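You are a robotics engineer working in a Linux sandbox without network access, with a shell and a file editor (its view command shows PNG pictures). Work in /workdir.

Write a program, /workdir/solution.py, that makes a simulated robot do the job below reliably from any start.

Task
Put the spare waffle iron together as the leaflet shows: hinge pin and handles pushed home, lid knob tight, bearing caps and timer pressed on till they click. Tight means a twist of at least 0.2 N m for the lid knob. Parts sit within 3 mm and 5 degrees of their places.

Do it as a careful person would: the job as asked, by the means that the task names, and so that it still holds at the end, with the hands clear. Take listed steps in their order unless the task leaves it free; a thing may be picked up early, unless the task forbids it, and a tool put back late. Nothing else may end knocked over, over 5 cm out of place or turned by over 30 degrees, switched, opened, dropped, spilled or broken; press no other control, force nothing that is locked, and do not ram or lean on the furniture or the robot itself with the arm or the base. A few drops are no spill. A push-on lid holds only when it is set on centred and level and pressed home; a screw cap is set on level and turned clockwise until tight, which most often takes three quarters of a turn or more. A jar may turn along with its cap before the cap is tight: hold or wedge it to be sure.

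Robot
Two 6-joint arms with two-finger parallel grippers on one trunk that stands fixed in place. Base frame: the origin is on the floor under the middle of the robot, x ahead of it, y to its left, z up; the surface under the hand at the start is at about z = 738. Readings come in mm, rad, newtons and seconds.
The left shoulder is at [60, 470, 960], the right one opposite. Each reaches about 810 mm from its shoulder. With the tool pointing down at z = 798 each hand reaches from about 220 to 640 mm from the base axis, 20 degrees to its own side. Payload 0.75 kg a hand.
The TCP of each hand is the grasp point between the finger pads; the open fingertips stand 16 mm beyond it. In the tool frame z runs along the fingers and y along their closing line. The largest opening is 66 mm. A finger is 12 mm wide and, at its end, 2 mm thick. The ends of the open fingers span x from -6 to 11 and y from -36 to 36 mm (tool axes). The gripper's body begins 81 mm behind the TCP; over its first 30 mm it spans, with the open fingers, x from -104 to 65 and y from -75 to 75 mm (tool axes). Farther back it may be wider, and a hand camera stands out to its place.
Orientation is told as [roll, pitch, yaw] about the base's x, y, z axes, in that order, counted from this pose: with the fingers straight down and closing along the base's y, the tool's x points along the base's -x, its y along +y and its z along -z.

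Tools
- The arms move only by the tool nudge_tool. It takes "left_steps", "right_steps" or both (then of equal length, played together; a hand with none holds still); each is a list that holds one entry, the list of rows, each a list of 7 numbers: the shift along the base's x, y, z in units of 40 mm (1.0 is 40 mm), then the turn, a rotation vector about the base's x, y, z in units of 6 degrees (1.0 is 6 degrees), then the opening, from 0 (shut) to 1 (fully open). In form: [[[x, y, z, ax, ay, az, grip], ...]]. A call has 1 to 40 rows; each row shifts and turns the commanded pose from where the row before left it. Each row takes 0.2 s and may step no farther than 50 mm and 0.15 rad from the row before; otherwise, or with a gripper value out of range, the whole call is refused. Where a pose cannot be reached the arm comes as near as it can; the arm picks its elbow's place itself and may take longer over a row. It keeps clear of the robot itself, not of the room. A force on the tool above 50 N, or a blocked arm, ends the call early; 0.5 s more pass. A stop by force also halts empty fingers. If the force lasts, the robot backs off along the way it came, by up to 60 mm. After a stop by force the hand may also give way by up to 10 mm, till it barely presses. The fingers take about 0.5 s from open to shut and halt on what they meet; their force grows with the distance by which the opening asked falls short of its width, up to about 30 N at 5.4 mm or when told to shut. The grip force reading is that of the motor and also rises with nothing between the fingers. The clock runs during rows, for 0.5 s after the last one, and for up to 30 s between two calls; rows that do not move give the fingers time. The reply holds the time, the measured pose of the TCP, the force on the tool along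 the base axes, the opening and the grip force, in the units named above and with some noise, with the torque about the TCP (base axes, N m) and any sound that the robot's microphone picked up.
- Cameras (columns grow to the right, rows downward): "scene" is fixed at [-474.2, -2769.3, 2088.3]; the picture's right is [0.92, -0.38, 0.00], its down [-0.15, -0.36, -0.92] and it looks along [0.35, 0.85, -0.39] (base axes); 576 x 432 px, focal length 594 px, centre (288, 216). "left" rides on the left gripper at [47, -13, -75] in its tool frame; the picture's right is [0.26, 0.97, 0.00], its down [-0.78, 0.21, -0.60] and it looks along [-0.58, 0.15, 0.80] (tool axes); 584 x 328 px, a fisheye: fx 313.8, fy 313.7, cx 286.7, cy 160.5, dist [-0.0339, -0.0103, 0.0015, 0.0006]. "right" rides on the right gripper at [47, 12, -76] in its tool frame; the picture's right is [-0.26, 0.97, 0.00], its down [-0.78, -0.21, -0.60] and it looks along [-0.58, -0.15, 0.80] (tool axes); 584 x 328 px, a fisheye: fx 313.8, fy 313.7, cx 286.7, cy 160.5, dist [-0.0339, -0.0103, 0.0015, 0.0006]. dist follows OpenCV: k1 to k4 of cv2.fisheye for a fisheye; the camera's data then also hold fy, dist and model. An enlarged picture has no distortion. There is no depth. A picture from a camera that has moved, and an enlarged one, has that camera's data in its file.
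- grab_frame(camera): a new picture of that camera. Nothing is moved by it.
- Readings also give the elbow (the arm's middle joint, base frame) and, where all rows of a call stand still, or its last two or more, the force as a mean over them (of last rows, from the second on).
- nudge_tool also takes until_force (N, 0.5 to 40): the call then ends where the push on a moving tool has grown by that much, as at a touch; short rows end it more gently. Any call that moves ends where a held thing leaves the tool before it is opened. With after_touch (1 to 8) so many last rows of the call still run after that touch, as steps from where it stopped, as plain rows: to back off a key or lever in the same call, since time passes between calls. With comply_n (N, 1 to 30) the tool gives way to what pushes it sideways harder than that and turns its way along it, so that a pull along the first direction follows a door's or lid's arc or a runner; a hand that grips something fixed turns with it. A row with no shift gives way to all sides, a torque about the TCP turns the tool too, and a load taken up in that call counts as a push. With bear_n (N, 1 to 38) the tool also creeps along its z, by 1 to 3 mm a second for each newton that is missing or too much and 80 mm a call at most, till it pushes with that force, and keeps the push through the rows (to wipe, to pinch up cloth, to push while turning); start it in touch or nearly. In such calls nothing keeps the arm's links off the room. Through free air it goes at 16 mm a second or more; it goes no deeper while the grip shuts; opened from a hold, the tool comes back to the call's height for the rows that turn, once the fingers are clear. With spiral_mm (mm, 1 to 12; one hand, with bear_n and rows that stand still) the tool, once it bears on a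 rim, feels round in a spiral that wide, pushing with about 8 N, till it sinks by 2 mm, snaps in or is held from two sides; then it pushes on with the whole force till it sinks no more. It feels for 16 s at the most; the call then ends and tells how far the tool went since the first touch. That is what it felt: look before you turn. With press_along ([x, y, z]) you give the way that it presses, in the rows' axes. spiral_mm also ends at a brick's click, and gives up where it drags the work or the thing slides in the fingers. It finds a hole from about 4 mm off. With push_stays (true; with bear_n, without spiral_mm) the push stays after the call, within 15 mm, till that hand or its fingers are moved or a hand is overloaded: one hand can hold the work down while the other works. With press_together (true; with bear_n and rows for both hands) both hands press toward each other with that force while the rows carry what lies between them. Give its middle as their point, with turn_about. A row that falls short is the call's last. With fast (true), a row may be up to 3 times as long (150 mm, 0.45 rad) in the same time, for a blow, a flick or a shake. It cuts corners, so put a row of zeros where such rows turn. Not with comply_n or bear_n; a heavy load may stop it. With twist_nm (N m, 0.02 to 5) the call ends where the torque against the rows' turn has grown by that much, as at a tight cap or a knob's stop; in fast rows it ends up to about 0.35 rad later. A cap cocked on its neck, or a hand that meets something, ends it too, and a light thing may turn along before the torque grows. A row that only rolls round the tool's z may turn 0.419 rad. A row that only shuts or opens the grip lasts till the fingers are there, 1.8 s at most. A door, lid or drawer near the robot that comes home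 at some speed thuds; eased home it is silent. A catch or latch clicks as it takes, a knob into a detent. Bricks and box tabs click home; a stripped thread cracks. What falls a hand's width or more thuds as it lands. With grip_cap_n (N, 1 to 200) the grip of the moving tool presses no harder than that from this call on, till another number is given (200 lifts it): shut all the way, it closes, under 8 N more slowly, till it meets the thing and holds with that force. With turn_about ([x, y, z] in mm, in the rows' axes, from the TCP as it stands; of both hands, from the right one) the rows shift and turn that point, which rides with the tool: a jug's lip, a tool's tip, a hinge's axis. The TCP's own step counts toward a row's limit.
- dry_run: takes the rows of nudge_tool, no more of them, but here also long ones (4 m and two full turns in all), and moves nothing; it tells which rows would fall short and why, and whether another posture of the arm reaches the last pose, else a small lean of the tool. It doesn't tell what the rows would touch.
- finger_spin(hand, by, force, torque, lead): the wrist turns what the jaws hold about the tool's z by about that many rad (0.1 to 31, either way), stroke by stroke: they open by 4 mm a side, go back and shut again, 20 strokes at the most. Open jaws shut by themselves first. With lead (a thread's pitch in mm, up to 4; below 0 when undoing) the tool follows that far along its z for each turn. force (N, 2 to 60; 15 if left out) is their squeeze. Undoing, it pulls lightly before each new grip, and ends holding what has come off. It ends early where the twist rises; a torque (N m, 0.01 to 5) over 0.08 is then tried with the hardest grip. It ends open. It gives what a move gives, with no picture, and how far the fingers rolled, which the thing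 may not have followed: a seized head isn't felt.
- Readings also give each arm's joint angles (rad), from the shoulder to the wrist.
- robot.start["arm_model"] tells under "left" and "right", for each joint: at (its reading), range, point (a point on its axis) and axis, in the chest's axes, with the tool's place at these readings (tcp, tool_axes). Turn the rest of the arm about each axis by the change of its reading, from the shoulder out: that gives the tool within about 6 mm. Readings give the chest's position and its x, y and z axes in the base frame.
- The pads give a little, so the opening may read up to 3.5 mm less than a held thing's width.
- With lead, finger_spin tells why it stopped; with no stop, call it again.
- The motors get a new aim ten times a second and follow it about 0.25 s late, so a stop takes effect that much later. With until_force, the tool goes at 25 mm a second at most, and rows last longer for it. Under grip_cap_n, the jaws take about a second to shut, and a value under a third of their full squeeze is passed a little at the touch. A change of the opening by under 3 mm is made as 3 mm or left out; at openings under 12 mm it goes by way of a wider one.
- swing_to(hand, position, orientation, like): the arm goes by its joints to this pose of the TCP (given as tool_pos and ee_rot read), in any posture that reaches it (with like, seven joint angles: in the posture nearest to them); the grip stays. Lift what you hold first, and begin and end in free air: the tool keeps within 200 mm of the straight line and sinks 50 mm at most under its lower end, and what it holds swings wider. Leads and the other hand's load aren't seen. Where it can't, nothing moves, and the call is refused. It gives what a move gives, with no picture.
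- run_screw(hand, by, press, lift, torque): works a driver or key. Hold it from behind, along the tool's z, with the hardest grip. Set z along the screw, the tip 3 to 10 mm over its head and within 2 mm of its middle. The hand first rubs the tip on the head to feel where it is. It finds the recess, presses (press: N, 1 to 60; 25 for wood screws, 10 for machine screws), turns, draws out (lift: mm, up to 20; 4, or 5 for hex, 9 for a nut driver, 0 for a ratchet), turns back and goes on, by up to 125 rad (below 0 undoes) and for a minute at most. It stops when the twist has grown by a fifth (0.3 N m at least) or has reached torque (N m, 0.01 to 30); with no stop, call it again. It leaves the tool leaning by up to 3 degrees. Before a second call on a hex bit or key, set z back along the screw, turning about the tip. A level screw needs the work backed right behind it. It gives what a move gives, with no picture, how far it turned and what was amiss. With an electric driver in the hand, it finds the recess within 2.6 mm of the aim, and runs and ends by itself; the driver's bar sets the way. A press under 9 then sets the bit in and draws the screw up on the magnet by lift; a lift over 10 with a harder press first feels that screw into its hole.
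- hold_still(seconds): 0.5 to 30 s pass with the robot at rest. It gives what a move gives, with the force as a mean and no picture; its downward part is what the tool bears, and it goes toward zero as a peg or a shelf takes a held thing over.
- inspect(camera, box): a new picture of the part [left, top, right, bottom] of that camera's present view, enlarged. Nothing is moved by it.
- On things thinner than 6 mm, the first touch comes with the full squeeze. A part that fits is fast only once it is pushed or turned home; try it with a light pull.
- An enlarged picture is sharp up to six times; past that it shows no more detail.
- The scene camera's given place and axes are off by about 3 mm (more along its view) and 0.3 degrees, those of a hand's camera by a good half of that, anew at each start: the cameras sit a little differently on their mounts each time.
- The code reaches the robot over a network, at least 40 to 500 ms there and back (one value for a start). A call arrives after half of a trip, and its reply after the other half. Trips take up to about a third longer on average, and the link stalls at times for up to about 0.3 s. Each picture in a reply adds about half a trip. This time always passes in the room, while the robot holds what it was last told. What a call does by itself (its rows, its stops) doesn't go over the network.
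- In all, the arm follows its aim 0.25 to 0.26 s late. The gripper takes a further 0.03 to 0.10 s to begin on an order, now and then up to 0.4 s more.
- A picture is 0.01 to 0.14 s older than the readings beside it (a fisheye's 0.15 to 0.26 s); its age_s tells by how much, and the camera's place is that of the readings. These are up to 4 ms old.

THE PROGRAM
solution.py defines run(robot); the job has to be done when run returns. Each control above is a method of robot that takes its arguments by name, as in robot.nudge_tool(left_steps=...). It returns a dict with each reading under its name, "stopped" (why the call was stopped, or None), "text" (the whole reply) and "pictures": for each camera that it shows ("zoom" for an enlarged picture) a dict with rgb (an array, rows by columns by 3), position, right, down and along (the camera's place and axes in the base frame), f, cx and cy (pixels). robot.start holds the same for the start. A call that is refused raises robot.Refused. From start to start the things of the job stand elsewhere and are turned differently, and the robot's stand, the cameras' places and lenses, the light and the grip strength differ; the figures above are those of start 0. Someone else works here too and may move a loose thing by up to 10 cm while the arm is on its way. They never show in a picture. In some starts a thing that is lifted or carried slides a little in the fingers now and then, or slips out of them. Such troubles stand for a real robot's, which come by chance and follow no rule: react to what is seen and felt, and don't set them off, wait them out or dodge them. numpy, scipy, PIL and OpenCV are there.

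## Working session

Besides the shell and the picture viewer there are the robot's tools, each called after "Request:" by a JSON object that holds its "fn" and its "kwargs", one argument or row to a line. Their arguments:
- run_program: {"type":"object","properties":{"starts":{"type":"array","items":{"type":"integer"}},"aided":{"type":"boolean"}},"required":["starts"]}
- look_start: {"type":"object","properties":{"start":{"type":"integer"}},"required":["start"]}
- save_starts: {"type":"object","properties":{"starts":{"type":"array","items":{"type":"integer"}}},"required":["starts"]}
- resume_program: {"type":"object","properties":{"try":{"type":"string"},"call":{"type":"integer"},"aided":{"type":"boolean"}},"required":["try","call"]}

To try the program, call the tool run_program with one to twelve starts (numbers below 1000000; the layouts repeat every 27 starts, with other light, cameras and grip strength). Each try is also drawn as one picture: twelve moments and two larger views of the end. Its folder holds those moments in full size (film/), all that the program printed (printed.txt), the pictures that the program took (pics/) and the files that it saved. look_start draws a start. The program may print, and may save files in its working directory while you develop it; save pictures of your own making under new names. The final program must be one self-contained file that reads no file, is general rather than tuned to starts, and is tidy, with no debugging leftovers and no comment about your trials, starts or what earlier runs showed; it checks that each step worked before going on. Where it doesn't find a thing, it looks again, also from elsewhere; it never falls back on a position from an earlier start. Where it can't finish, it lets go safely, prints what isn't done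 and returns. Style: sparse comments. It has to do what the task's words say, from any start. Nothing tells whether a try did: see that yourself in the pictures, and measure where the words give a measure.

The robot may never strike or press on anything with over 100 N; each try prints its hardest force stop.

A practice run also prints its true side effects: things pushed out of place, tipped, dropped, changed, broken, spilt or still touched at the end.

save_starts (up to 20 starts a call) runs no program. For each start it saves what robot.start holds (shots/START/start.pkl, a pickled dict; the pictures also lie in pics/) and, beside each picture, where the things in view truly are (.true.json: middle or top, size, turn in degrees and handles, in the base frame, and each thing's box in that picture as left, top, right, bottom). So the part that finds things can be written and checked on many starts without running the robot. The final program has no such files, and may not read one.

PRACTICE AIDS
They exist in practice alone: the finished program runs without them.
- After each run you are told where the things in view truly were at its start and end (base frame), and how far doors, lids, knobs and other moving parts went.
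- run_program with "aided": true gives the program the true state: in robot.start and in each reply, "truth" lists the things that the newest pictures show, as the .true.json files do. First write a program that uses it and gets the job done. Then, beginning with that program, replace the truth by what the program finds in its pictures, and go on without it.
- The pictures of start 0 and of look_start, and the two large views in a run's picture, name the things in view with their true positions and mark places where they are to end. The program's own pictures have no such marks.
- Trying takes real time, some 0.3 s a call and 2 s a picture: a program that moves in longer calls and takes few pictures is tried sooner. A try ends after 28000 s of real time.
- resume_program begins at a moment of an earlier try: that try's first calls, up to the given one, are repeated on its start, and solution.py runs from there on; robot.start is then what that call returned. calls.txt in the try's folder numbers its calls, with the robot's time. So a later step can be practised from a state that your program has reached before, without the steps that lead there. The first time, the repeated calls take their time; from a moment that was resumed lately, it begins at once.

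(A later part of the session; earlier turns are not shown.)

View /workdir/tmp/a.png

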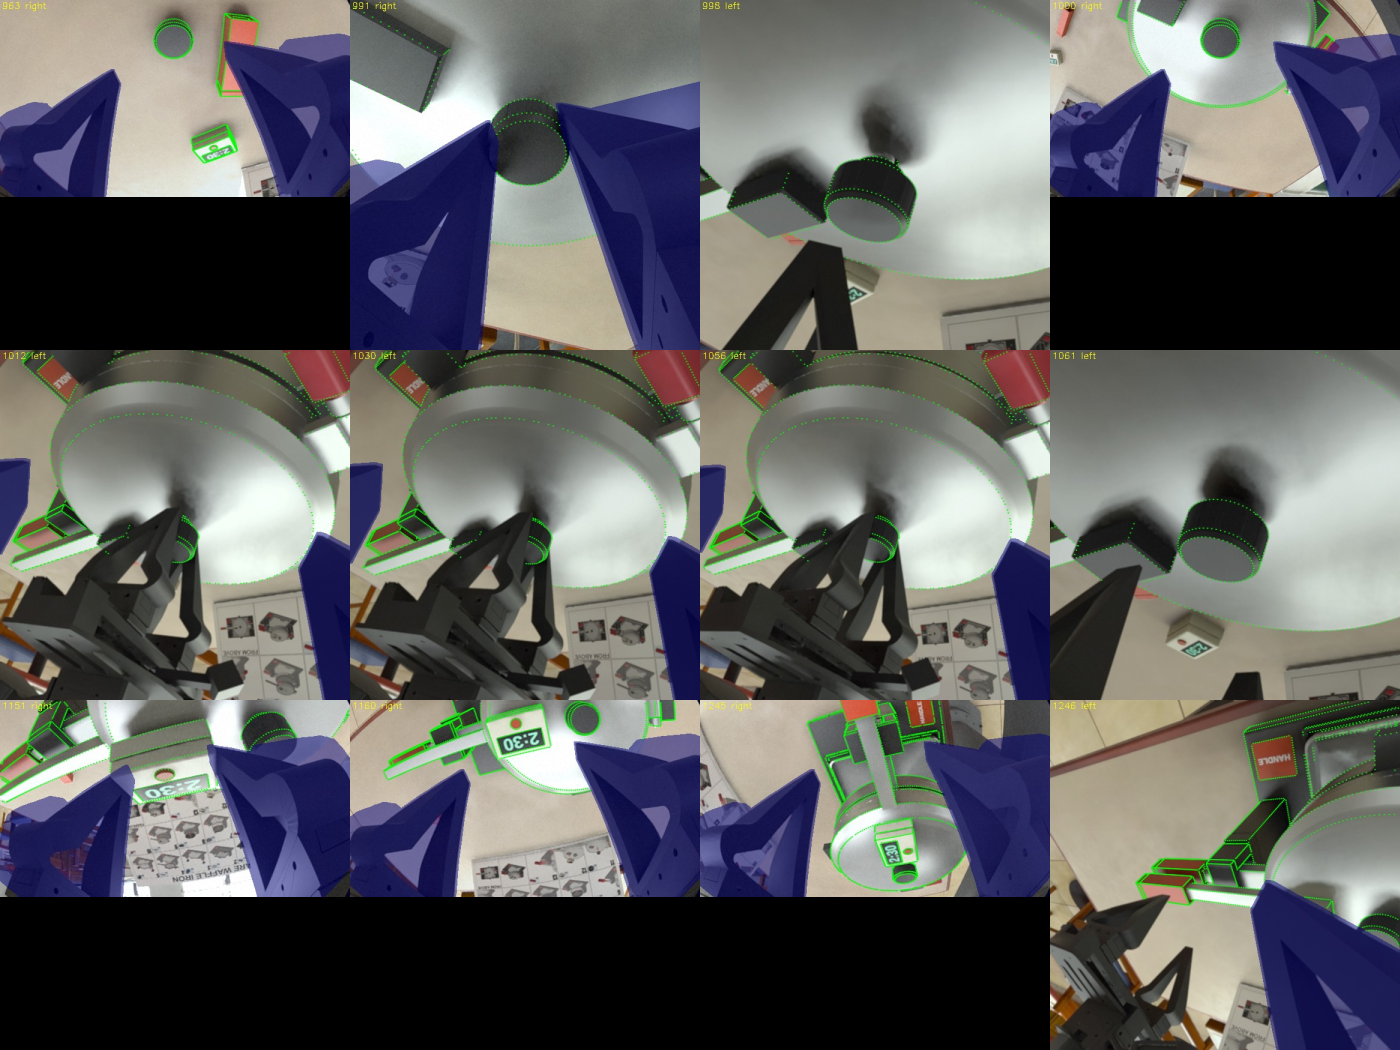

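```bash
cd /workdir; for d in runs/04[3-9]_*; do r=$(grep -E "REPORT c[0-9]+ hinge pin" $d/out.txt | sed -E 's/.*REPORT c([0-9]+).*tilt ([0-9]+)/\1:\2/' | tail -n +3 | tr '\n' ' '); j=$(grep "JUDGE hinge" $d/out.txt | sed 's/.*tilt/J/'); [ -n "$r" ] && echo "$(basename $d) $r $j"; done; cat > tmp/jd.py <<'E'
import sys,re,glob,numpy as np
for d in sorted(sum([glob.glob('runs/%s_*'%r) for r in sys.argv[1:]],[])):
    rows=[]
    for l in open(d+'/out.txt'):
        m=re.match(r'JUDGE (.{14}) \[(.*)\] yaw (\S+) height (\S+) tilt (\S+)',l)
        if m:
            v=np.array(m[2].split(),float); rows.append((np.linalg.norm(v),m[1].strip(),v,float(m[3]),int(m[5])))
    rows=rows[:14]
    print(d[5:], ' | '.join('%s %s'%(r[1],r[2].round(1)) for r in sorted(rows,key=lambda r:-r[0])[:3]), 'maxang', max([(max(abs(r[3]),r[4]),r[1]) for r in rows],default=0))
E
python tmp/jd.py 049
```

```text
043_start0    REPORT c857 hinge pin vs seat (-1.7 -0.0 1.1 | 2.4 0.5 1.2) truth [365.0, -25.0, 883.0] z[873.0, 894.0] yaw -87.0    REPORT c863 hinge pin vs seat (-0.6 -0.2 -1.0 | -2.5 5.2 -0.7) truth [364.0, -26.0, 884.0] z[872.0, 895.0] yaw -86.0    REPORT c878 hinge pin vs seat (0.0 0.2 -0.0 | 0.5 -0.5 -1.0) truth [364.0, -26.0, 883.0] z[872.0, 894.0] yaw -86.0    REPORT c1134 hinge pin vs seat (-0.1 2.3 -0.6 | -3.8 7.8 2.5) truth [364.0, -24.0, 883.0] z[871.0, 896.0] yaw -85.0    REPORT c1136 hinge pin vs seat (-0.1 2.2 -0.6 | -4.5 8.3 3.1) truth [364.0, -24.0, 883.0] z[871.0, 896.0] yaw -85.0    REPORT c1154 hinge pin vs seat (-0.1 -0.4 -0.1 | -3.2 -1.1 -0.3) truth [364.0, -24.0, 883.0] z[872.0, 894.0] yaw -85.0  JUDGE hinge pin      [-1.19  0.14 -2.  ] yaw 1.0 height 22.0
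043_start2    REPORT c1014 hinge pin vs seat (-0.4 -0.4 -1.3 | -2.6 0.2 -0.3) truth [354.0, -16.0, 889.0] z[879.0, 900.0] yaw -92.0    REPORT c1020 hinge pin vs seat (-1.0 -1.6 0.8 | -2.9 1.3 0.1) truth [353.0, -16.0, 889.0] z[878.0, 901.0] yaw -92.0    REPORT c1039 hinge pin vs seat (0.2 -0.5 -0.7 | -1.4 -0.7 -0.9) truth [353.0, -16.0, 889.0] z[879.0, 900.0] yaw -92.0    REPORT c1277 hinge pin vs seat (-0.6 -0.2 -1.3 | -2.2 3.5 2.0) truth [353.0, -15.0, 889.0] z[877.0, 901.0] yaw -91.0    REPORT c1278 hinge pin vs seat (-1.2 -0.3 -1.1 | -2.4 5.2 2.7) truth [353.0, -15.0, 889.0] z[877.0, 901.0] yaw -91.0    REPORT c1292 hinge pin vs seat (0.0 -0.5 -0.1 | -2.9 -0.5 -0.2) truth [353.0, -15.0, 889.0] z[878.0, 900.0] yaw -91.0  JUDGE hinge pin      [-0.62 -0.08 -2.  ] yaw 1.0 height 22.0
044_start1    REPORT c1199 hinge pin vs seat (-1.0 -0.4 1.9 | 4.4 -0.8 1.0) truth [383.0, -20.0, 888.0] z[877.0, 900.0] yaw -83.0    REPORT c1205 hinge pin vs seat (0.1 -0.5 -0.9 | -1.9 -0.7 -1.0) truth [383.0, -20.0, 888.0] z[877.0, 899.0] yaw -83.0    REPORT c1657 hinge pin vs seat (0.3 -0.7 -1.0 | 0.4 -4.0 1.5) truth [382.0, -17.0, 888.0] z[876.0, 901.0] yaw -82.0    REPORT c1659 hinge pin vs seat (0.5 -0.8 -0.8 | 0.5 -4.2 1.3) truth [382.0, -17.0, 888.0] z[876.0, 901.0] yaw -82.0    REPORT c1676 hinge pin vs seat (0.2 -0.8 -0.2 | -2.7 -1.4 -0.1) truth [382.0, -17.0, 888.0] z[877.0, 899.0] yaw -82.0  JUDGE hinge pin      [-0.93  0.15 -2.  ] yaw 0.0 height 22.0
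044_start10    REPORT c1077 hinge pin vs seat (0.5 -14.2 -1.9 | -0.9 0.6 -0.1) truth [361.0, -13.0, 882.0] z[871.0, 894.0] yaw -86.0    REPORT c1086 hinge pin vs seat (0.4 -0.7 -1.5 | -1.3 -0.2 -0.7) truth [375.0, -11.0, 883.0] z[871.0, 894.0] yaw -87.0    REPORT c1092 hinge pin vs seat (-0.1 0.7 0.2 | 0.3 4.1 -0.1) truth [375.0, -13.0, 883.0] z[872.0, 894.0] yaw -87.0    REPORT c1109 hinge pin vs seat (0.5 -0.6 -1.2 | -1.9 -2.3 -0.4) truth [374.0, -13.0, 883.0] z[872.0, 894.0] yaw -87.0    REPORT c1129 hinge pin vs seat (0.1 -0.8 -0.9 | -1.5 -0.6 -0.6) truth [374.0, -13.0, 883.0] z[871.0, 894.0] yaw -87.0    REPORT c1382 hinge pin vs seat (1.0 0.5 -0.7 | 0.2 -5.3 0.8) truth [369.0, -17.0, 883.0] z[871.0, 895.0] yaw -87.0    REPORT c1384 hinge pin vs seat (1.3 0.5 -0.7 | -0.2 -6.5 0.3) truth [369.0, -17.0, 883.0] z[871.0, 895.0] yaw -87.0    REPORT c1399 hinge pin vs seat (-0.3 -0.8 -0.2 | -2.4 1.6 0.5) truth [369.0, -17.0, 883.0] z[872.0, 894.0] yaw -87.0  JUDGE hinge pin      [ 0.11 -0.95 -1.  ] yaw 0.0 height 22.0
044_start12    REPORT c1030 hinge pin vs seat (-1.4 -1.0 2.4 | -0.4 -0.6 0.2) truth [364.0, -17.0, 893.0] z[882.0, 903.0] yaw -88.0    REPORT c1036 hinge pin vs seat (-1.2 -0.8 2.1 | -0.1 -1.4 -0.2) truth [364.0, -17.0, 893.0] z[882.0, 903.0] yaw -89.0    REPORT c1041 hinge pin vs seat (-0.1 -1.0 1.8 | -3.1 -1.8 -1.0) truth [364.0, -18.0, 892.0] z[881.0, 904.0] yaw -88.0    REPORT c1384 hinge pin vs seat (0.4 1.0 -1.8 | -1.6 2.6 -1.2) truth [362.0, -9.0, 892.0] z[880.0, 904.0] yaw -87.0  JUDGE hinge pin      [-0.84  0.1  -3.  ] yaw 0.0 height 24.0
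044_start19    REPORT c1264 hinge pin vs seat (0.6 1.2 -0.5 | -1.5 -1.1 -0.9) truth [407.0, 79.0, 890.0] z[880.0, 901.0] yaw -93.0    REPORT c1270 hinge pin vs seat (0.6 0.5 -0.8 | -0.2 -2.3 -1.3) truth [406.0, 79.0, 890.0] z[879.0, 901.0] yaw -94.0  JUDGE hinge pin      [-1.23 -2.21 -3.  ] yaw 1.0 height 25.0
044_start22    REPORT c1004 hinge pin vs seat (-0.1 -6.5 -0.3 | -2.1 0.3 -0.1) truth [373.0, -7.0, 896.0] z[885.0, 906.0] yaw -92.0    REPORT c1011 hinge pin vs seat (0.0 -0.5 -1.7 | -1.5 0.0 -0.1) truth [378.0, -8.0, 895.0] z[884.0, 906.0] yaw -92.0    REPORT c1017 hinge pin vs seat (0.3 -0.7 -1.1 | -2.3 0.2 -0.6) truth [378.0, -9.0, 895.0] z[884.0, 905.0] yaw -92.0    REPORT c1267 hinge pin vs seat (0.1 -0.7 -1.6 | -0.6 -3.5 1.9) truth [377.0, -6.0, 895.0] z[882.0, 907.0] yaw -91.0  JUDGE hinge pin      [-0.55 -2.08 -3.  ] yaw 1.0 height 25.0
044_start6    REPORT c1060 hinge pin vs seat (-0.1 -9.7 -1.4 | -0.9 0.2 0.3) truth [352.0, -18.0, 894.0] z[883.0, 906.0] yaw -95.0    REPORT c1068 hinge pin vs seat (-0.1 -0.4 -1.8 | -1.5 0.0 -0.1) truth [361.0, -19.0, 895.0] z[883.0, 906.0] yaw -96.0    REPORT c1074 hinge pin vs seat (0.2 -0.5 -1.2 | -1.9 0.0 -0.9) truth [361.0, -19.0, 895.0] z[884.0, 906.0] yaw -96.0    REPORT c1429 hinge pin vs seat (-0.7 -1.3 -1.3 | -0.4 6.1 -0.0) truth [359.0, -17.0, 895.0] z[882.0, 907.0] yaw -95.0    REPORT c1430 hinge pin vs seat (-1.5 -1.2 -1.1 | 0.5 7.8 0.1) truth [359.0, -17.0, 895.0] z[882.0, 907.0] yaw -95.0    REPORT c1452 hinge pin vs seat (0.5 -2.0 -0.1 | -2.3 0.7 1.2) truth [361.0, -17.0, 895.0] z[882.0, 907.0] yaw -95.0    REPORT c1471 hinge pin vs seat (-0.2 -0.7 -0.3 | 1.6 2.7 -0.1) truth [361.0, -17.0, 895.0] z[882.0, 907.0] yaw -95.0    REPORT c1486 hinge pin vs seat (0.0 -0.5 0.0 | -3.0 -1.5 -0.2) truth [361.0, -17.0,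 895.0] z[884.0, 906.0] yaw -95.0  JUDGE hinge pin      [-1.46  1.72 -1.  ] yaw 0.0 height 22.0
044_start7    REPORT c1013 hinge pin vs seat (-1.4 -10.1 -0.9 | -1.2 0.6 1.2) truth [354.0, -15.0, 882.0] z[870.0, 894.0] yaw -88.0    REPORT c1020 hinge pin vs seat (-1.6 -7.0 -0.5 | -1.0 0.6 1.6) truth [357.0, -14.0, 882.0] z[870.0, 895.0] yaw -88.0    REPORT c1027 hinge pin vs seat (-1.8 -6.0 -0.1 | -0.8 -0.1 1.8) truth [359.0, -14.0, 882.0] z[869.0, 895.0] yaw -88.0    REPORT c1034 hinge pin vs seat (-2.1 -4.3 -0.1 | -0.8 0.7 1.7) truth [361.0, -14.0, 882.0] z[870.0, 895.0] yaw -88.0    REPORT c1057 hinge pin vs seat (-0.3 -34.3 -0.5 | -1.9 0.4 0.5) truth [332.0, -17.0, 882.0] z[871.0, 894.0] yaw -87.0    REPORT c1070 hinge pin vs seat (0.5 -18.7 -1.2 | -0.2 0.3 -0.8) truth [347.0, -17.0, 883.0] z[870.0, 895.0] yaw -88.0    REPORT c1083 hinge pin vs seat (-0.8 0.2 -3.3 | -3.3 0.8 1.0) truth [365.0, -15.0, 883.0] z[871.0, 895.0] yaw -87.0    REPORT c1089 hinge pin vs seat (1.5 -0.5 -1.0 | -1.4 -7.6 -1.0) truth [365.0, -15.0, 882.0] z[870.0, 894.0] yaw -87.0    REPORT c1104 hinge pin vs seat (0.0 -0.6 -0.8 | -2.7 -1.9 0.3) truth [365.0, -16.0, 882.0] z[871.0, 894.0] yaw -87.0    REPORT c1347 hinge pin vs seat (-0.2 0.6 -2.0 | -2.8 -3.7 2.1) truth [365.0, -13.0, 883.0] z[871.0, 894.0] yaw -87.0    REPORT c1348 hinge pin vs seat (-0.3 0.7 -1.9 | -2.6 -3.8 2.3) truth [365.0, -13.0, 883.0] z[871.0, 894.0] yaw -87.0    REPORT c1366 hinge pin vs seat (0.7 -0.4 -0.6 | -1.8 -3.7 1.1) truth [365.0, -13.0, 882.0] z[872.0, 893.0] yaw -86.0    REPORT c1381 hinge pin vs seat (-0.2 -0.5 -0.6 | -2.3 0.4 0.7) truth [365.0, -14.0, 882.0] z[872.0, 893.0] yaw -86.0  JUDGE hinge pin      [ 0.11 -0.95 -1.  ] yaw 1.0 height 21.0
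044_start9    REPORT c1015 hinge pin vs seat (-0.4 -0.6 -0.6 | -0.6 -0.1 0.2) truth [366.0, -8.0, 882.0] z[871.0, 892.0] yaw -98.0    REPORT c1021 hinge pin vs seat (0.1 -0.6 -0.9 | -1.0 -1.0 -0.4) truth [366.0, -8.0, 882.0] z[871.0, 893.0] yaw -98.0    REPORT c1272 hinge pin vs seat (0.1 -0.8 -1.6 | -0.9 -3.4 0.8) truth [365.0, -7.0, 882.0] z[870.0, 893.0] yaw -97.0  JUDGE hinge pin      [-1.36  0.6  -2.  ] yaw 0.0 height 23.0
046_start11    REPORT c1022 hinge pin vs seat (-0.4 -0.5 -2.2 | -3.1 1.4 -0.3) truth [352.0, -4.0, 882.0] z[872.0, 893.0] yaw -99.0    REPORT c1028 hinge pin vs seat (-0.2 -0.3 -1.1 | -1.9 1.3 -1.0) truth [351.0, -5.0, 882.0] z[871.0, 893.0] yaw -99.0    REPORT c1305 hinge pin vs seat (-1.1 -1.2 -0.7 | -0.2 7.0 0.2) truth [350.0, -3.0, 882.0] z[870.0, 895.0] yaw -98.0    REPORT c1306 hinge pin vs seat (-1.6 -1.1 -0.6 | 0.5 8.2 0.2) truth [350.0, -3.0, 882.0] z[870.0, 895.0] yaw -98.0    REPORT c1325 hinge pin vs seat (0.3 -1.7 -0.4 | -2.2 2.7 -1.4) truth [352.0, -4.0, 882.0] z[870.0, 895.0] yaw -99.0    REPORT c1346 hinge pin vs seat (-0.2 -1.9 -0.1 | -2.0 4.2 -0.5) truth [352.0, -4.0, 882.0] z[870.0, 895.0] yaw -99.0    REPORT c1348 hinge pin vs seat (-0.8 -0.4 -0.2 | -2.0 6.2 0.8) truth [352.0, -4.0, 882.0] z[870.0, 895.0] yaw -99.0    REPORT c1362 hinge pin vs seat (-0.1 -0.3 -0.1 | -2.6 -0.4 -0.0) truth [351.0, -4.0, 882.0] z[871.0, 893.0] yaw -98.0  JUDGE hinge pin      [-0.35 -0.36 -2.  ] yaw 1.0 height 22.0
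046_start13    REPORT c925 hinge pin vs seat (-0.6 -0.5 1.4 | 3.5 -0.2 0.6) truth [351.0, -20.0, 884.0] z[872.0, 895.0] yaw -86.0    REPORT c931 hinge pin vs seat (0.0 -0.5 0.2 | 0.8 -0.1 -0.7) truth [350.0, -20.0, 884.0] z[872.0, 895.0] yaw -87.0    REPORT c1157 hinge pin vs seat (0.9 -0.7 -0.8 | -0.9 -5.0 0.8) truth [349.0, -19.0, 883.0] z[871.0, 896.0] yaw -86.0    REPORT c1158 hinge pin vs seat (1.0 -1.1 -0.7 | -1.5 -6.4 1.4) truth [349.0, -19.0, 883.0] z[871.0, 896.0] yaw -86.0    REPORT c1176 hinge pin vs seat (0.8 -1.1 -0.1 | -0.6 1.9 1.6) truth [350.0, -19.0, 883.0] z[870.0, 897.0] yaw -86.0    REPORT c1196 hinge pin vs seat (0.6 -0.4 0.0 | -0.4 -3.9 1.5) truth [350.0, -19.0, 883.0] z[870.0, 897.0] yaw -86.0    REPORT c1211 hinge pin vs seat (-1.0 -0.4 -0.3 | 2.3 -2.9 -1.3) truth [349.0, -20.0, 883.0] z[868.0, 898.0] yaw -87.0    REPORT c1229 hinge pin vs seat (-1.1 0.8 0.0 | 1.7 -3.3 -1.1) truth [350.0, -20.0, 883.0] z[869.0, 898.0] yaw -87.0  JUDGE hinge pin      [-0.11  1.07 -5.  ] yaw -1.0 height 29.0
046_start14    REPORT c955 hinge pin vs seat (0.1 -13.5 -1.7 | -1.9 -0.5 -0.2) truth [342.0, -11.0, 881.0] z[869.0, 892.0] yaw -100.0    REPORT c963 hinge pin vs seat (0.4 -5.8 -1.3 | -1.5 -0.4 -0.2) truth [350.0, -12.0, 881.0] z[869.0, 892.0] yaw -100.0    REPORT c970 hinge pin vs seat (-0.2 -0.1 -1.3 | -2.0 0.0 -0.2) truth [355.0, -14.0, 881.0] z[869.0, 892.0] yaw -100.0    REPORT c976 hinge pin vs seat (0.6 -0.5 -1.3 | -3.0 -0.3 -1.0) truth [355.0, -14.0, 881.0] z[870.0, 892.0] yaw -100.0    REPORT c1228 hinge pin vs seat (-0.2 -2.9 -1.3 | -3.0 3.7 0.8) truth [352.0, -12.0, 881.0] z[869.0, 893.0] yaw -99.0    REPORT c1229 hinge pin vs seat (-1.0 -3.0 -1.2 | -3.1 5.6 1.2) truth [352.0, -12.0, 881.0] z[869.0, 893.0] yaw -99.0    REPORT c1251 hinge pin vs seat (-0.3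 -0.4 -0.2 | 1.5 4.2 -0.2) truth [355.0, -13.0, 881.0] z[869.0, 893.0] yaw -99.0    REPORT c1266 hinge pin vs seat (0.1 -0.5 -0.2 | -3.0 -1.8 -0.1) truth [355.0, -13.0, 881.0] z[870.0, 892.0] yaw -99.0  JUDGE hinge pin      [-0.44 -0.42 -1.  ] yaw 1.0 height 22.0
046_start15    REPORT c999 hinge pin vs seat (-0.3 -0.5 -1.0 | -1.6 -0.6 -0.5) truth [366.0, -19.0, 895.0] z[884.0, 907.0] yaw -94.0    REPORT c1005 hinge pin vs seat (-0.4 -0.3 -1.3 | -2.0 0.6 -1.6) truth [366.0, -20.0, 895.0] z[883.0, 907.0] yaw -94.0    REPORT c1228 hinge pin vs seat (-0.7 -0.7 -1.8 | -2.4 4.8 0.6) truth [366.0, -18.0, 895.0] z[883.0, 907.0] yaw -93.0    REPORT c1229 hinge pin vs seat (-1.4 -0.6 -1.7 | -2.4 6.1 1.1) truth [366.0, -18.0, 895.0] z[883.0, 907.0] yaw -93.0    REPORT c1245 hinge pin vs seat (0.0 -0.2 0.3 | -3.1 -2.0 -0.4) truth [366.0, -18.0, 895.0] z[885.0, 906.0] yaw -94.0  JUDGE hinge pin      [-1.36 -0.22 -1.  ] yaw 0.0 height 21.0
046_start17    REPORT c945 hinge pin vs seat (-0.1 -13.8 -1.5 | -0.8 -0.0 0.2) truth [338.0, -16.0, 887.0] z[875.0, 899.0] yaw -92.0    REPORT c953 hinge pin vs seat (-1.0 -0.2 1.0 | 2.2 1.1 0.7) truth [351.0, -17.0, 887.0] z[876.0, 898.0] yaw -92.0    REPORT c959 hinge pin vs seat (-0.4 -0.6 -1.0 | -2.1 2.4 -1.1) truth [351.0, -17.0, 887.0] z[875.0, 898.0] yaw -92.0    REPORT c1197 hinge pin vs seat (-0.3 -0.8 -1.6 | -2.5 0.4 1.2) truth [350.0, -17.0, 887.0] z[876.0, 898.0] yaw -92.0  JUDGE hinge pin      [-1.61 -0.11 -1.  ] yaw 0.0 height 22.0
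046_start18    REPORT c949 hinge pin vs seat (0.4 -10.7 -1.3 | -1.2 -0.9 -0.5) truth [339.0, -12.0, 878.0] z[867.0, 890.0] yaw -98.0    REPORT c957 hinge pin vs seat (-0.5 -0.4 -0.4 | -2.8 0.6 -1.0) truth [349.0, -14.0, 879.0] z[868.0, 890.0] yaw -98.0    REPORT c963 hinge pin vs seat (0.2 -0.3 -1.7 | -2.3 1.3 -2.0) truth [349.0, -14.0, 879.0] z[867.0, 890.0] yaw -99.0    REPORT c1202 hinge pin vs seat (-1.3 -1.8 -1.9 | -1.5 5.5 0.9) truth [347.0, -12.0, 879.0] z[867.0, 890.0] yaw -98.0    REPORT c1203 hinge pin vs seat (-1.7 -2.1 -1.8 | -1.9 6.3 1.5) truth [347.0, -12.0, 879.0] z[867.0, 890.0] yaw -98.0    REPORT c1222 hinge pin vs seat (-0.2 -0.5 -0.0 | 2.1 4.2 -0.6) truth [349.0, -13.0, 879.0] z[867.0, 890.0] yaw -98.0    REPORT c1239 hinge pin vs seat (-0.2 -0.4 -0.3 | -3.0 -1.0 -0.3) truth [349.0, -13.0, 879.0] z[868.0, 889.0] yaw -98.0  JUDGE hinge pin      [-1.55  1.53 -1.  ] yaw 0.0 height 21.0
046_start19    REPORT c1024 hinge pin vs seat (-1.0 -0.5 1.5 | 1.0 0.0 -1.0) truth [407.0, -24.0, 890.0] z[879.0, 901.0] yaw -90.0    REPORT c1030 hinge pin vs seat (0.2 -0.9 -1.3 | -2.5 3.9 -1.2) truth [407.0, -25.0, 890.0] z[878.0, 901.0] yaw -89.0    REPORT c1046 hinge pin vs seat (0.6 -0.8 -0.8 | -1.2 -3.3 -0.5) truth [406.0, -25.0, 890.0] z[878.0, 901.0] yaw -89.0    REPORT c1064 hinge pin vs seat (0.1 -1.3 -0.4 | -1.1 -1.3 -0.5) truth [405.0, -25.0, 890.0] z[878.0, 901.0] yaw -89.0    REPORT c1352 hinge pin vs seat (0.4 -0.8 -1.1 | -2.4 -2.4 0.1) truth [406.0, -23.0, 890.0] z[879.0, 901.0] yaw -89.0  JUDGE hinge pin      [-1.26 -0.96 -1.  ] yaw 0.0 height 22.0
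046_start3    REPORT c946 hinge pin vs seat (0.4 -0.3 -1.4 | -1.6 -1.9 -1.0) truth [386.0, -19.0, 894.0] z[883.0, 905.0] yaw -94.0    REPORT c952 hinge pin vs seat (0.1 -0.4 -0.3 | -1.7 -0.6 -1.2) truth [386.0, -20.0, 894.0] z[883.0, 905.0] yaw -94.0    REPORT c1186 hinge pin vs seat (0.1 -1.0 -1.5 | -1.6 0.7 1.1) truth [384.0, -18.0, 894.0] z[880.0, 907.0] yaw -94.0  JUDGE hinge pin      [-1.22 -2.21 -4.  ] yaw 0.0 height 27.0
046_start4    REPORT c976 hinge pin vs seat (0.4 -14.0 -1.0 | -0.8 -0.9 0.2) truth [401.0, -15.0, 890.0] z[878.0, 901.0] yaw -95.0    REPORT c984 hinge pin vs seat (0.1 -0.4 -1.7 | -2.5 -0.8 -0.7) truth [414.0, -16.0, 889.0] z[878.0, 901.0] yaw -95.0    REPORT c990 hinge pin vs seat (0.3 -0.4 -1.5 | -2.6 2.2 -1.2) truth [413.0, -17.0, 890.0] z[878.0, 901.0] yaw -95.0    REPORT c1230 hinge pin vs seat (-1.0 -1.0 -1.0 | -1.4 5.6 0.6) truth [413.0, -16.0, 889.0] z[878.0, 901.0] yaw -95.0    REPORT c1232 hinge pin vs seat (-1.1 -1.2 -0.8 | -1.3 6.0 0.9) truth [413.0, -16.0, 889.0] z[878.0, 901.0] yaw -95.0    REPORT c1254 hinge pin vs seat (-0.2 -1.4 0.0 | -1.9 4.3 -0.2) truth [414.0, -16.0, 889.0] z[877.0, 902.0] yaw -95.0    REPORT c1275 hinge pin vs seat (0.6 -0.4 -0.0 | 2.5 0.6 0.3) truth [414.0, -16.0, 889.0] z[877.0, 902.0] yaw -95.0  JUDGE hinge pin      [-0.38  0.81 -3.  ] yaw 0.0 height 25.0
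046_start5    REPORT c1041 hinge pin vs seat (-2.5 -14.1 2.6 | 1.5 0.9 0.7) truth [418.0, -10.0, 893.0] z[881.0, 905.0] yaw -94.0    REPORT c1050 hinge pin vs seat (-2.7 -4.2 2.8 | 2.1 1.7 2.1) truth [428.0, -11.0, 893.0] z[881.0, 904.0] yaw -93.0    REPORT c1057 hinge pin vs seat (-1.4 -0.7 0.1 | -3.1 -0.3 -0.6) truth [432.0, -11.0, 893.0] z[881.0, 905.0] yaw -94.0    REPORT c1063 hinge pin vs seat (-0.2 -0.7 -1.8 | -1.2 1.3 -0.8) truth [431.0, -11.0, 891.0] z[880.0, 903.0] yaw -93.0    REPORT c1312 hinge pin vs seat (0.2 2.0 -2.0 | -3.5 4.2 0.7) truth [431.0, -10.0, 891.0] z[880.0, 903.0] yaw -92.0    REPORT c1313 hinge pin vs seat (0.3 2.4 -1.8 | -4.2 5.5 1.2) truth [431.0, -10.0, 891.0] z[880.0, 903.0] yaw -92.0    REPORT c1331 hinge pin vs seat (-0.1 -0.4 -0.8 | -3.0 -0.2 -0.1) truth [431.0, -11.0, 891.0] z[881.0, 902.0] yaw -92.0  JUDGE hinge pin      [-0.65  0.92 -1.  ] yaw 0.0 height 21.0
046_start8    REPORT c996 hinge pin vs seat (1.0 -0.3 -1.5 | -2.3 -1.4 -0.5) truth [359.0, -10.0, 893.0] z[882.0, 904.0] yaw 58.0    REPORT c1002 hinge pin vs seat (1.0 -0.4 -1.1 | -2.4 -3.4 -1.4) truth [358.0, -10.0, 893.0] z[881.0, 905.0] yaw -88.0    REPORT c1017 hinge pin vs seat (-0.2 -0.4 -0.6 | -2.6 -1.0 0.2) truth [359.0, -10.0, 893.0] z[882.0, 904.0] yaw -23.0  JUDGE hinge pin      [ 0.67 -1.08 -2.  ] yaw 9.0 height 24.0
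049_start16 957:2 963:1 1206:8 1207:8 1225:8 1227:8 1246:3 1265:1  J 1
049_start20 1038:2 1044:4 1254:9 1256:9 1272:2 1287:1  J 1
049_start21 926:3 933:3 939:8 1165:7 1166:7 1186:8 1204:8 1206:8 1208:8 1223:2  J 2
049_start23 1063:3 1071:2 1077:5 1467:16 1469:16 1486:1  J 1
049_start24 955:1 961:8 1252:55 1254:55 1257:55 1262:55 1264:55 1269:55 1271:55 1297:7 1312:1  J 55
049_start25 1143:2 1149:7 1392:8 1394:8 1411:2 1425:1 1441:1  J 1
049_start26 1067:4 1075:4 1083:4 1091:4 1097:5 2119:8 2121:8 2136:1  J 1
049_start28 993:2 999:7 1321:2 1323:2 1343:1 1345:1  J 1
049_start29 925:1 933:2 939:6 1171:1 1173:1  J 1
049_start33 880:6 886:2 1141:22 1143:22 1163:1 1165:1 1167:1 1188:7 1203:1  J 1
049_start34 1152:1 1158:7 1177:8 1400:22 1402:22 1420:1  J 1
049_start8 1034:2 1040:1 1289:7 1291:7 1307:1 1328:1  J 1
049_start16 hinge pin [-1.5 -0.2 -2. ] | handle [-1.6 -1.5 -1. ] | bossed grid [-1.9 -1.1  0. ] maxang (1.0, 'timer')
049_start20 hinge pin [-1.1 -1.4 -2. ] | handle [-1.1  1.6 -1. ] | handle [-1.1  1.6 -1. ] maxang (1.0, 'hinge pin')
049_start21 hinge pin [-0.5  1.7 -2. ] | handle [-1.1 -2.2 -1. ] | eared grid [-2.1  0.8  0. ] maxang (2, 'hinge pin')
049_start23 handle [-1. -2. -1.] | timer [-0.8 -1.  -2. ] | handle [ 0. -2. -1.] maxang (1.0, 'timer')
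049_start24 hinge pin [-0.6  0.1 -5. ] | bossed grid [-1.9  1.2  0. ] | lid knob [-2.   0.2  0. ] maxang (55, 'hinge pin')
049_start25 timer [ 0.6  0.1 -1. ] | handle [0.1 1.1 0. ] | hinge pin [-0.2 -0.2 -1. ] maxang (1, 'hinge pin')
049_start26 timer [-1.7 -0.1 -2. ] | hinge pin [-1.5 -0.2 -2. ] | eared grid [-2.  -0.1 -1. ] maxang (1.0, 'timer')
049_start28 timer [-1.4  0.1 -2. ] | handle [-1.7  1.1 -1. ] | hinge pin [-1.   0.2 -2. ] maxang (1.0, 'hinge pin')
049_start29 handle [-1.9 -4.2 -1. ] | lid knob [-3. -0. -1.] | bossed grid [-3. -0.  0.] maxang (1.0, 'timer')
049_start33 handle [-0.6 -2.5 -1. ] | bossed grid [-0.9 -2.   0. ] | lid knob [-0.9 -2.   0. ] maxang (1.0, 'hinge pin')
049_start34 hinge pin [-1. -0. -2.] | handle [-1. -1. -1.] | timer [-0.8 -1.  -1. ] maxang (1, 'timer')
049_start8 handle [-1.4  2.1 -0. ] | bearing cap [-0.5 -1.1  1. ] | hinge pin [-0.2 -1.2 -1. ] maxang (1.0, 'lid')
```

```bash
cd /workdir; cat src/h_world.py
```

```text
# ---------------------------------------------------------------- moving and looking

class Trouble(Exception):
    """A step that did not work."""


class Missing(Trouble):
    """A part that is nowhere to be seen."""


class Part(Body):
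    def __init__(self, belief, kind, parent, local, cov):
        super().__init__(belief, parent, local, cov, kind.shape)
        self.kind, self.fitted, self.trust, self.sense, self.rested = kind, False, 1, 0.0, local

    def centre(self):
        return apply(self.pose(), self.shape.middle)

    def rides_on(self, body):
        return self.parent is body or (isinstance(self.parent, Part) and self.parent.rides_on(body))


def alike(kind, T):
    """All poses in which a part looks as at T."""
    turns = kind.turns or 24
    return [T @ flat(0, 0, 0, 2 * np.pi * k / turns) for k in range(turns)]


def seen_from(T, cov):
    """A covariance given at the pose T of a body's axes, in the body's own axes."""
    return adjoint(T) @ cov @ adjoint(T).T


def lying(local, shift, turn):
    return seen_from(pose(R=local[:3, :3].T), spread(shift, shift, 0.15, 0.05, 0.05, turn))


class Room:
    """What one arm and its load have to keep clear of."""

    def __init__(self, world, arm, partner=True, without=()):
        self.arm, self.floor, self.partner = arm, world.table.local[2, 3], partner
        other = world.other(arm)
        things = [apply(p.pose(), p.kind.skin) for p in world.parts if not p.rides_on(arm) and p not in without]
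        self.things = cKDTree(np.vstack([world.leaflet] + things), balanced_tree=False)
        self.other_hand = cKDTree(apply(other.pose(), hand_points(other.width)))
        self.other_limbs = cKDTree(other.limbs())

    def from_partner(self, q, P=None):
        P, limbs = apply(self.arm.pose(q), hand_points(66))[::3] if P is None else P, self.arm.limbs(q)
        return min(nearest(self.other_hand, P, 65).min() - 25, nearest(self.other_limbs, P, 110).min() - 70,
                   nearest(self.other_hand, limbs, 110).min() - 70, nearest(self.other_limbs, limbs, 150).min() - 110)

    def clearance(self, q, width, load=None):
        """How far the arm at q stays from everything, up to 40 mm; load is points in the tool's axes."""
        P = hand_points(width)
        slack = np.clip(-0.12 * (P[:, 2] + 15), 0, 9)
        if load is not None:
            P, slack = np.vstack([P, load]), np.r_[slack, np.zeros(len(load))]
        P = apply(self.arm.pose(q), P)
        apart = np.min([nearest(self.things, P, 50), P[:, 2] - self.floor, from_platform(P)], axis=0) - slack
        return min(self.from_partner(q, P[::3]) if self.partner else 40, apart.min(),
                   nearest(self.things, self.arm.limbs(q), 90).min() - 50, 40)


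def nearest(tree, points, most):
    return tree.query(points, distance_upper_bound=most)[0]


class Rig:
    """The robot with what it knows of the table."""

    def __init__(self, robot):
        self.robot, self.belief = robot, Belief()
        self.left, self.right = self.arms = [Arm(hand, robot.start, self.belief) for hand in SIDE]
        self.table = Body(self.belief, None, flat(0, 0, 740), spread(0, 0, 7, 0, 0, 0))
        self.parts, self.lost, self.leaflet = [], [], np.zeros((1, 3))
        self.clicks = self.pops = self.tries = 0

    def other(self, arm):
        return self.right if arm is self.left else self.left

    def note(self, reply):
        for arm in self.arms:
            arm.note(reply)
        self.reply = reply
        heard = str(reply.get("heard"))
        self.clicks += heard.count("snap") + heard.count("click")
        self.pops += heard.count("pop")
        return reply

    def send(self, plans, **how):
        """Plays rows for one or both arms; False if they were cut short."""
        count = max(len(rows) for rows in plans.values())
        for arm in plans:
            self.get_in_step(arm)
        for first in range(0, count, 40):
            steps = {arm.hand + "_steps": [(rows + arm.still(count - len(rows)))[first:first + 40]]
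                     for arm, rows in plans.items()}
            reply = self.note(self.robot.nudge_tool(**steps, **how))
            if reply["stopped"] or any("out of reach" in key for key in reply):
                for arm in self.arms:
                    arm.lose_track()
                for arm in self.arms:
                    if arm.held and "left the tool" in str(reply["stopped"]) and f"{arm.hand} hand" in reply["stopped"]:
                        arm.slipped = True
                        raise Trouble(f"the {arm.held.kind.name} slipped out")
                return False
        return True

    def get_in_step(self, arm):
        """Rows count from the robot's own aim; a swing on the spot makes that known again."""
        T, arm.astray = arm.astray, None
        if T is not None:
            try:
                self.note(self.robot.swing_to(
                    hand=arm.hand, position=T[:3, 3].tolist(), like=np.insert(arm.q, 2, 0).tolist(),
                    orientation=Rotation.from_matrix(T[:3, :3] @ DOWN).as_euler("xyz").tolist()))
            except self.robot.Refused:
                arm.astray = arm.command

    def set_grip(self, arm, width):
        arm.grip = float(np.clip(width / 66, 0, 1))
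        self.send({arm: arm.still(4)})

    def line(self, arm, A, B, step):
        far, turned = gap(A, B)
        n = int(max(far / step, turned * 300 / step)) + 1
        path = [arm.joints(blend(A, B, (k + 1) / n), 0.0) for k in range(n)]
        return None if any(q is None for q in path) else path

    def glide(self, arm, T, step=12.0, **how):
        """A straight move of the tool."""
        path = None if T is None else self.line(arm, arm.pose(), T, step)
        if path is None:
            raise Trouble(f"the {arm.hand} hand does not reach")
        free = self.send({arm: arm.rows(path) + arm.still(2)}, **how)
        if free and arm.touching is None:
            arm.learn()
        return free

    def play(self, arm, poses, push=(0, 0, 0)):
        """Goes through some poses, a row for each, with a steady push."""
        path = [arm.joints(T, 0.0) for T in poses]
        if any(q is None for q in path):
            raise Trouble(f"the {arm.hand} hand does not reach")
        arm.pushing = vec(*push)
        self.send({arm: arm.rows(path, [arm.pushing] * len(path)) + arm.still(1)})

    def settle(self, arm, goal, within=0.8, tries=4):
        """Repeats small moves till the tool is at the pose that goal() gives."""
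        for _ in range(tries):
            far, turned = gap(arm.pose(), goal())
            if far < within and turned < within * DEG:
                break
            self.glide(arm, goal(), 6.0)

    def load_of(self, arm):
        carried = [apply(inv(arm.pose()) @ p.pose(), p.kind.coarse) for p in self.parts if p.rides_on(arm)]
        return thinned(np.vstack(carried), 12.0) if carried else None

    def raised(self, arm, T, height):
        """A pose above T, drawn in towards the shoulder as far as it has to be."""
        inward = unit((shoulder(arm.hand) - T[:3, 3]) * (1, 1, 0))
        return next((B for B in (shifted(T, height * EZ + inward * d) for d in range(0, 200, 20))
                     if arm.joints(B) is not None), None)

    def climb(self, arm, q, aside, height, step):
        """Legs that lead from q a step aside and then straight up; None if they are out of reach."""
        legs, A = [], arm.pose(q)
        for shift, up in ((aside, min(height, 25) * (any(aside) and not aside[2])), (0 * aside, height)):
            if any(shift) or up:
                B = self.raised(arm, shifted(A, shift), up)
                legs.append(None if B is None else self.line(arm, A, B, step))
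                if legs[-1] is None:
                    return None
                A = B
        return legs

    def route(self, arm, q, room):
        """Legs of a way to q: up, across by the joints and down, with a step aside where that is needed."""
        load, step = self.load_of(arm), 34.0 if arm.held is None else 24.0
        width, dice, heights = max(arm.width, 66 * arm.grip), self.belief.dice, (0, 50, 110, 180, 260)
        ends = [(arm.pose(e)[:3, 3], min(room.clearance(e, width, load), 26) - 2) for e in (arm.q, q)]
        ways = [(-back * arm.pose()[:3, 2], a, 0 * EZ, b) for back in (0, 35)
                for a, b in sorted(((a, b) for a in heights for b in heights), key=sum)]
        ways += [(vec(*dice.randn(2), 0) * (50 + k / 2), dice.choice(heights), vec(*dice.randn(2), 0) * 70 * (k % 3 == 2),
                  dice.choice(heights)) for k in range(240)]
        best = (-99, None)
        for aside, up, beside, down in ways:
            rise, fall = self.climb(arm, arm.q, aside, up, 0.7 * step), self.climb(arm, q, beside, down, 0.7 * step)
            if rise is None or fall is None:
                continue
            a, fall = rise[-1][-1] if rise else arm.q, sum(fall, [q])[::-1]
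            n = int(max(np.abs(fall[0] - a) * (650, 650, 500, 300, 300, 270)) / step) + 1
            legs = rise + [list(np.linspace(a, fall[0], n + 1)[1:]), fall[1:]]
            path = sum(legs, [])
            worst = min([0] + [4 * (STRENGTH - arm.effort(p, arm.borne))
                               for before, p in zip([arm.q] + path, path) if arm.borne and p[1] < before[1]])
            for p in path[2::4] + path[::4] + path[1::2]:
                if worst < best[0]:
                    break
                need = min([26] + [c + 0.18 * np.linalg.norm(arm.pose(p)[:3, 3] - at) for at, c in ends])
                worst = min(worst, (room.clearance(p, width, load) - need) / (2 + 0.45 * max(need, 0)))
            if worst > best[0]:
                best = worst, legs
            if best[0] > -0.25 * any(aside) - 0.01:
                break
        return best[1] if best[0] > -1 - 0.3 * self.tries else None

    def travel(self, arm, T):
        q = arm.joints(T)
        legs = None if q is None else self.route(arm, q, Room(self, arm))
        if legs is None:
            raise Trouble(f"no free way for the {arm.hand} hand")
        arm.watched = None
        rows = sum((arm.rows(leg) + arm.still(2) for leg in legs if leg), [])
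        if not self.send({arm: rows}):
            raise Trouble(f"the {arm.hand} hand was stopped on its way")
        arm.learn()

    def rest(self, arm):
        T = pose((280, 480 * SIDE[arm.hand], 1030), DOWN)
        if arm.touching is None and gap(arm.pose(), T)[0] > 40:
            self.travel(arm, T)

    def viewpoints(self, arm, target, distance, steepness, pixel=(290, 115)):
        """Reachable tool poses that show the target from the given steepness, the handiest first."""
        ray = arm.eye.local[:3, :3] @ arm.lens.T[:3, :3].T @ arm.lens.rays(pixel)
        side = unit(np.cross(ray, EX))
        M = np.array([ray, side, np.cross(ray, side)])
        outward, found = np.arctan2(*(target - shoulder(arm.hand))[1::-1]), []
        for elevation in steepness:
            for bearing in outward + np.arange(-90, 91, 15) * DEG:
                for roll in (0, -0.5, 0.5):
                    R = rz(bearing) @ ry(elevation * DEG) @ rx(roll) @ M
                    T = pose(target - R @ (ray * distance + arm.eye.local[:3, 3]), R)
                    q = arm.joints(T, 0.12)
                    if q is not None and from_platform(np.linspace(target, target - R @ ray * distance, 20)).min() > 30:
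                        found.append((abs(q[3]) + 0.5 * abs(q[5]) + 0.015 * abs(elevation - steepness[0]), T))
        return [T for _, T in sorted(found, key=lambda f: f[0])]

    def go_to_any(self, arm, poses):
        room = Room(self, arm)
        for T in poses:
            if room.clearance(arm.joints(T), 66, self.load_of(arm)) > 25:
                try:
                    self.travel(arm, T)
                    return True
                except Trouble:
                    pass
        return False

    def picture(self, arm, at=None, size=None):
        """A view of the hand's camera; if a point is given, enlarged to so many mm around it."""
        limit, half = vec(*arm.lens.rgb.shape[1::-1]), np.inf
        if at is not None:
            P = apply(inv(arm.eye.pose()), at)
            half = max(size / 2 * arm.lens.f[0] / np.linalg.norm(P), 45)
        if half > 0.7 * limit[1]:
            pic = self.robot.grab_frame(camera=arm.hand)["pictures"][arm.hand]
        else:
            half = min(half, limit[1] / 2)
            middle = np.clip(arm.lens.pixels(P), half, limit - half)
            box = np.r_[middle - half, middle + half].astype(int).tolist()
            pic = self.robot.inspect(camera=arm.hand, box=box)["pictures"]["zoom"]
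        view = View(pic)
        view.arm = arm
        arm.mask(view)
        return view

    def pictures(self, arms, at, size):
        """Views of a point by those hands that have it before their cameras."""
        for arm in arms:
            P = apply(inv(arm.eye.pose()), at)
            off = np.abs(arm.lens.pixels(P) - arm.lens.c) - 0.3 * size * arm.lens.f[0] / np.linalg.norm(P)
            if np.all(off < arm.lens.c) and np.linalg.norm(P) < 700:
                yield self.picture(arm, at, size)

    def in_the_way(self, view, part):
        back, other = inv(view.arm.eye.pose()), self.other(view.arm)
        sight = unit(apply(back, part.centre()))
        near = [(p.shape, back @ p.pose()) for p in self.parts if p is not part and np.linalg.norm(
            np.cross(sight, apply(back, p.centre()))) < p.shape.size + part.shape.size]
        return near + [(hand_shape(other.width), back @ other.pose())]

    def expect(self, view, part):
        C, _, S = self.belief.relative(view.arm.eye, part)
        return Fit(view, part.shape, C, S, self.in_the_way(view, part))

    def measure(self, view, part, least=0.41):
        """Fits a part to a view and takes that in; None if the view does not show enough of it."""
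        fit = self.expect(view, part)
        if fit.trace().weight.sum() < 14:
            return None
        fit = fit.best(self.belief.dice)
        good = bool(fit.shown > 12 and fit.match - 0.006 * fit.strain > least and fit.strain < 35)
        if good:
            self.belief.take(view.arm.eye, part, fit)
        self.record(view, part, fit, good)
        return good

    def record(self, view, part, fit, good):
        pass

    def search(self, view, parts, loosen, leeways=(3, 8)):
        """Measures parts; if none of them fits, again with the leeway that loosen gives."""
        results = [self.measure(view, p) for p in parts]
        if any(results) or all(r is None for r in results):
            return any(results)
        kept = self.belief.P.copy()
        for much in leeways:
            loosen(much)
            if any([self.measure(view, p, 0.46 + 0.004 * much) for p in parts]):
                return True
        self.belief.P = kept
        return False

    def unsettle(self, much=1.0):
        """A touch may have shifted the work, and its parts within their play."""
        play = {FRAME: spread(1, 1, 0.02, 0.01, 0.01, 0.4) * much ** 2, HOUSING: spread(0.5, 0.1, 0.1, 0.2, 0.03, 0.03),
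                LID: seen_from(pose((-116, 0, 10)), spread(0.3, 0.3, 0.1, 0.1, 0.05, 0.5))}
        for part in self.parts:
            if part.fitted:
                part.loosen(play.get(part.kind, spread(0.2, 0.2, 0.1, 0.2, 0.2, 0.3)))

    def measure_work(self, view, but=None, leeways=(3, 8)):
        """Measures what is built so far, beginning with the parts that show most."""
        shown = {p: self.expect(view, p).trace(2000).weight.sum() for p in self.parts if p.fitted and p is not but}
        built = sorted((p for p in shown if shown[p] >= 14), key=lambda p: -shown[p])
        seen = self.search(view, built[:2], self.unsettle, leeways)
        return any([self.measure(view, p) for p in built[2:]]) or seen

    def lose(self, part):
        self.parts.remove(part)
        self.lost.append(part)
        part.fitted = False
        return Trouble(f"the {part.kind.name} is not where it was")

    def calibrate_mount(self, arm):
        for width in (40, 66):
            self.set_grip(arm, width)
            view = self.picture(arm, arm.pose()[:3, 3], 95)
            view.free = view.rgb.max(2) > 0
            C, _, S = self.belief.relative(arm.eye, arm.fingers)
            fit = Fit(view, finger_edges(arm.width), C, S).best(self.belief.dice)
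            if fit.match > 0.45:
                self.belief.take(arm.eye, arm.fingers, fit)
            self.record(view, arm.fingers, fit, fit.match > 0.45)
```

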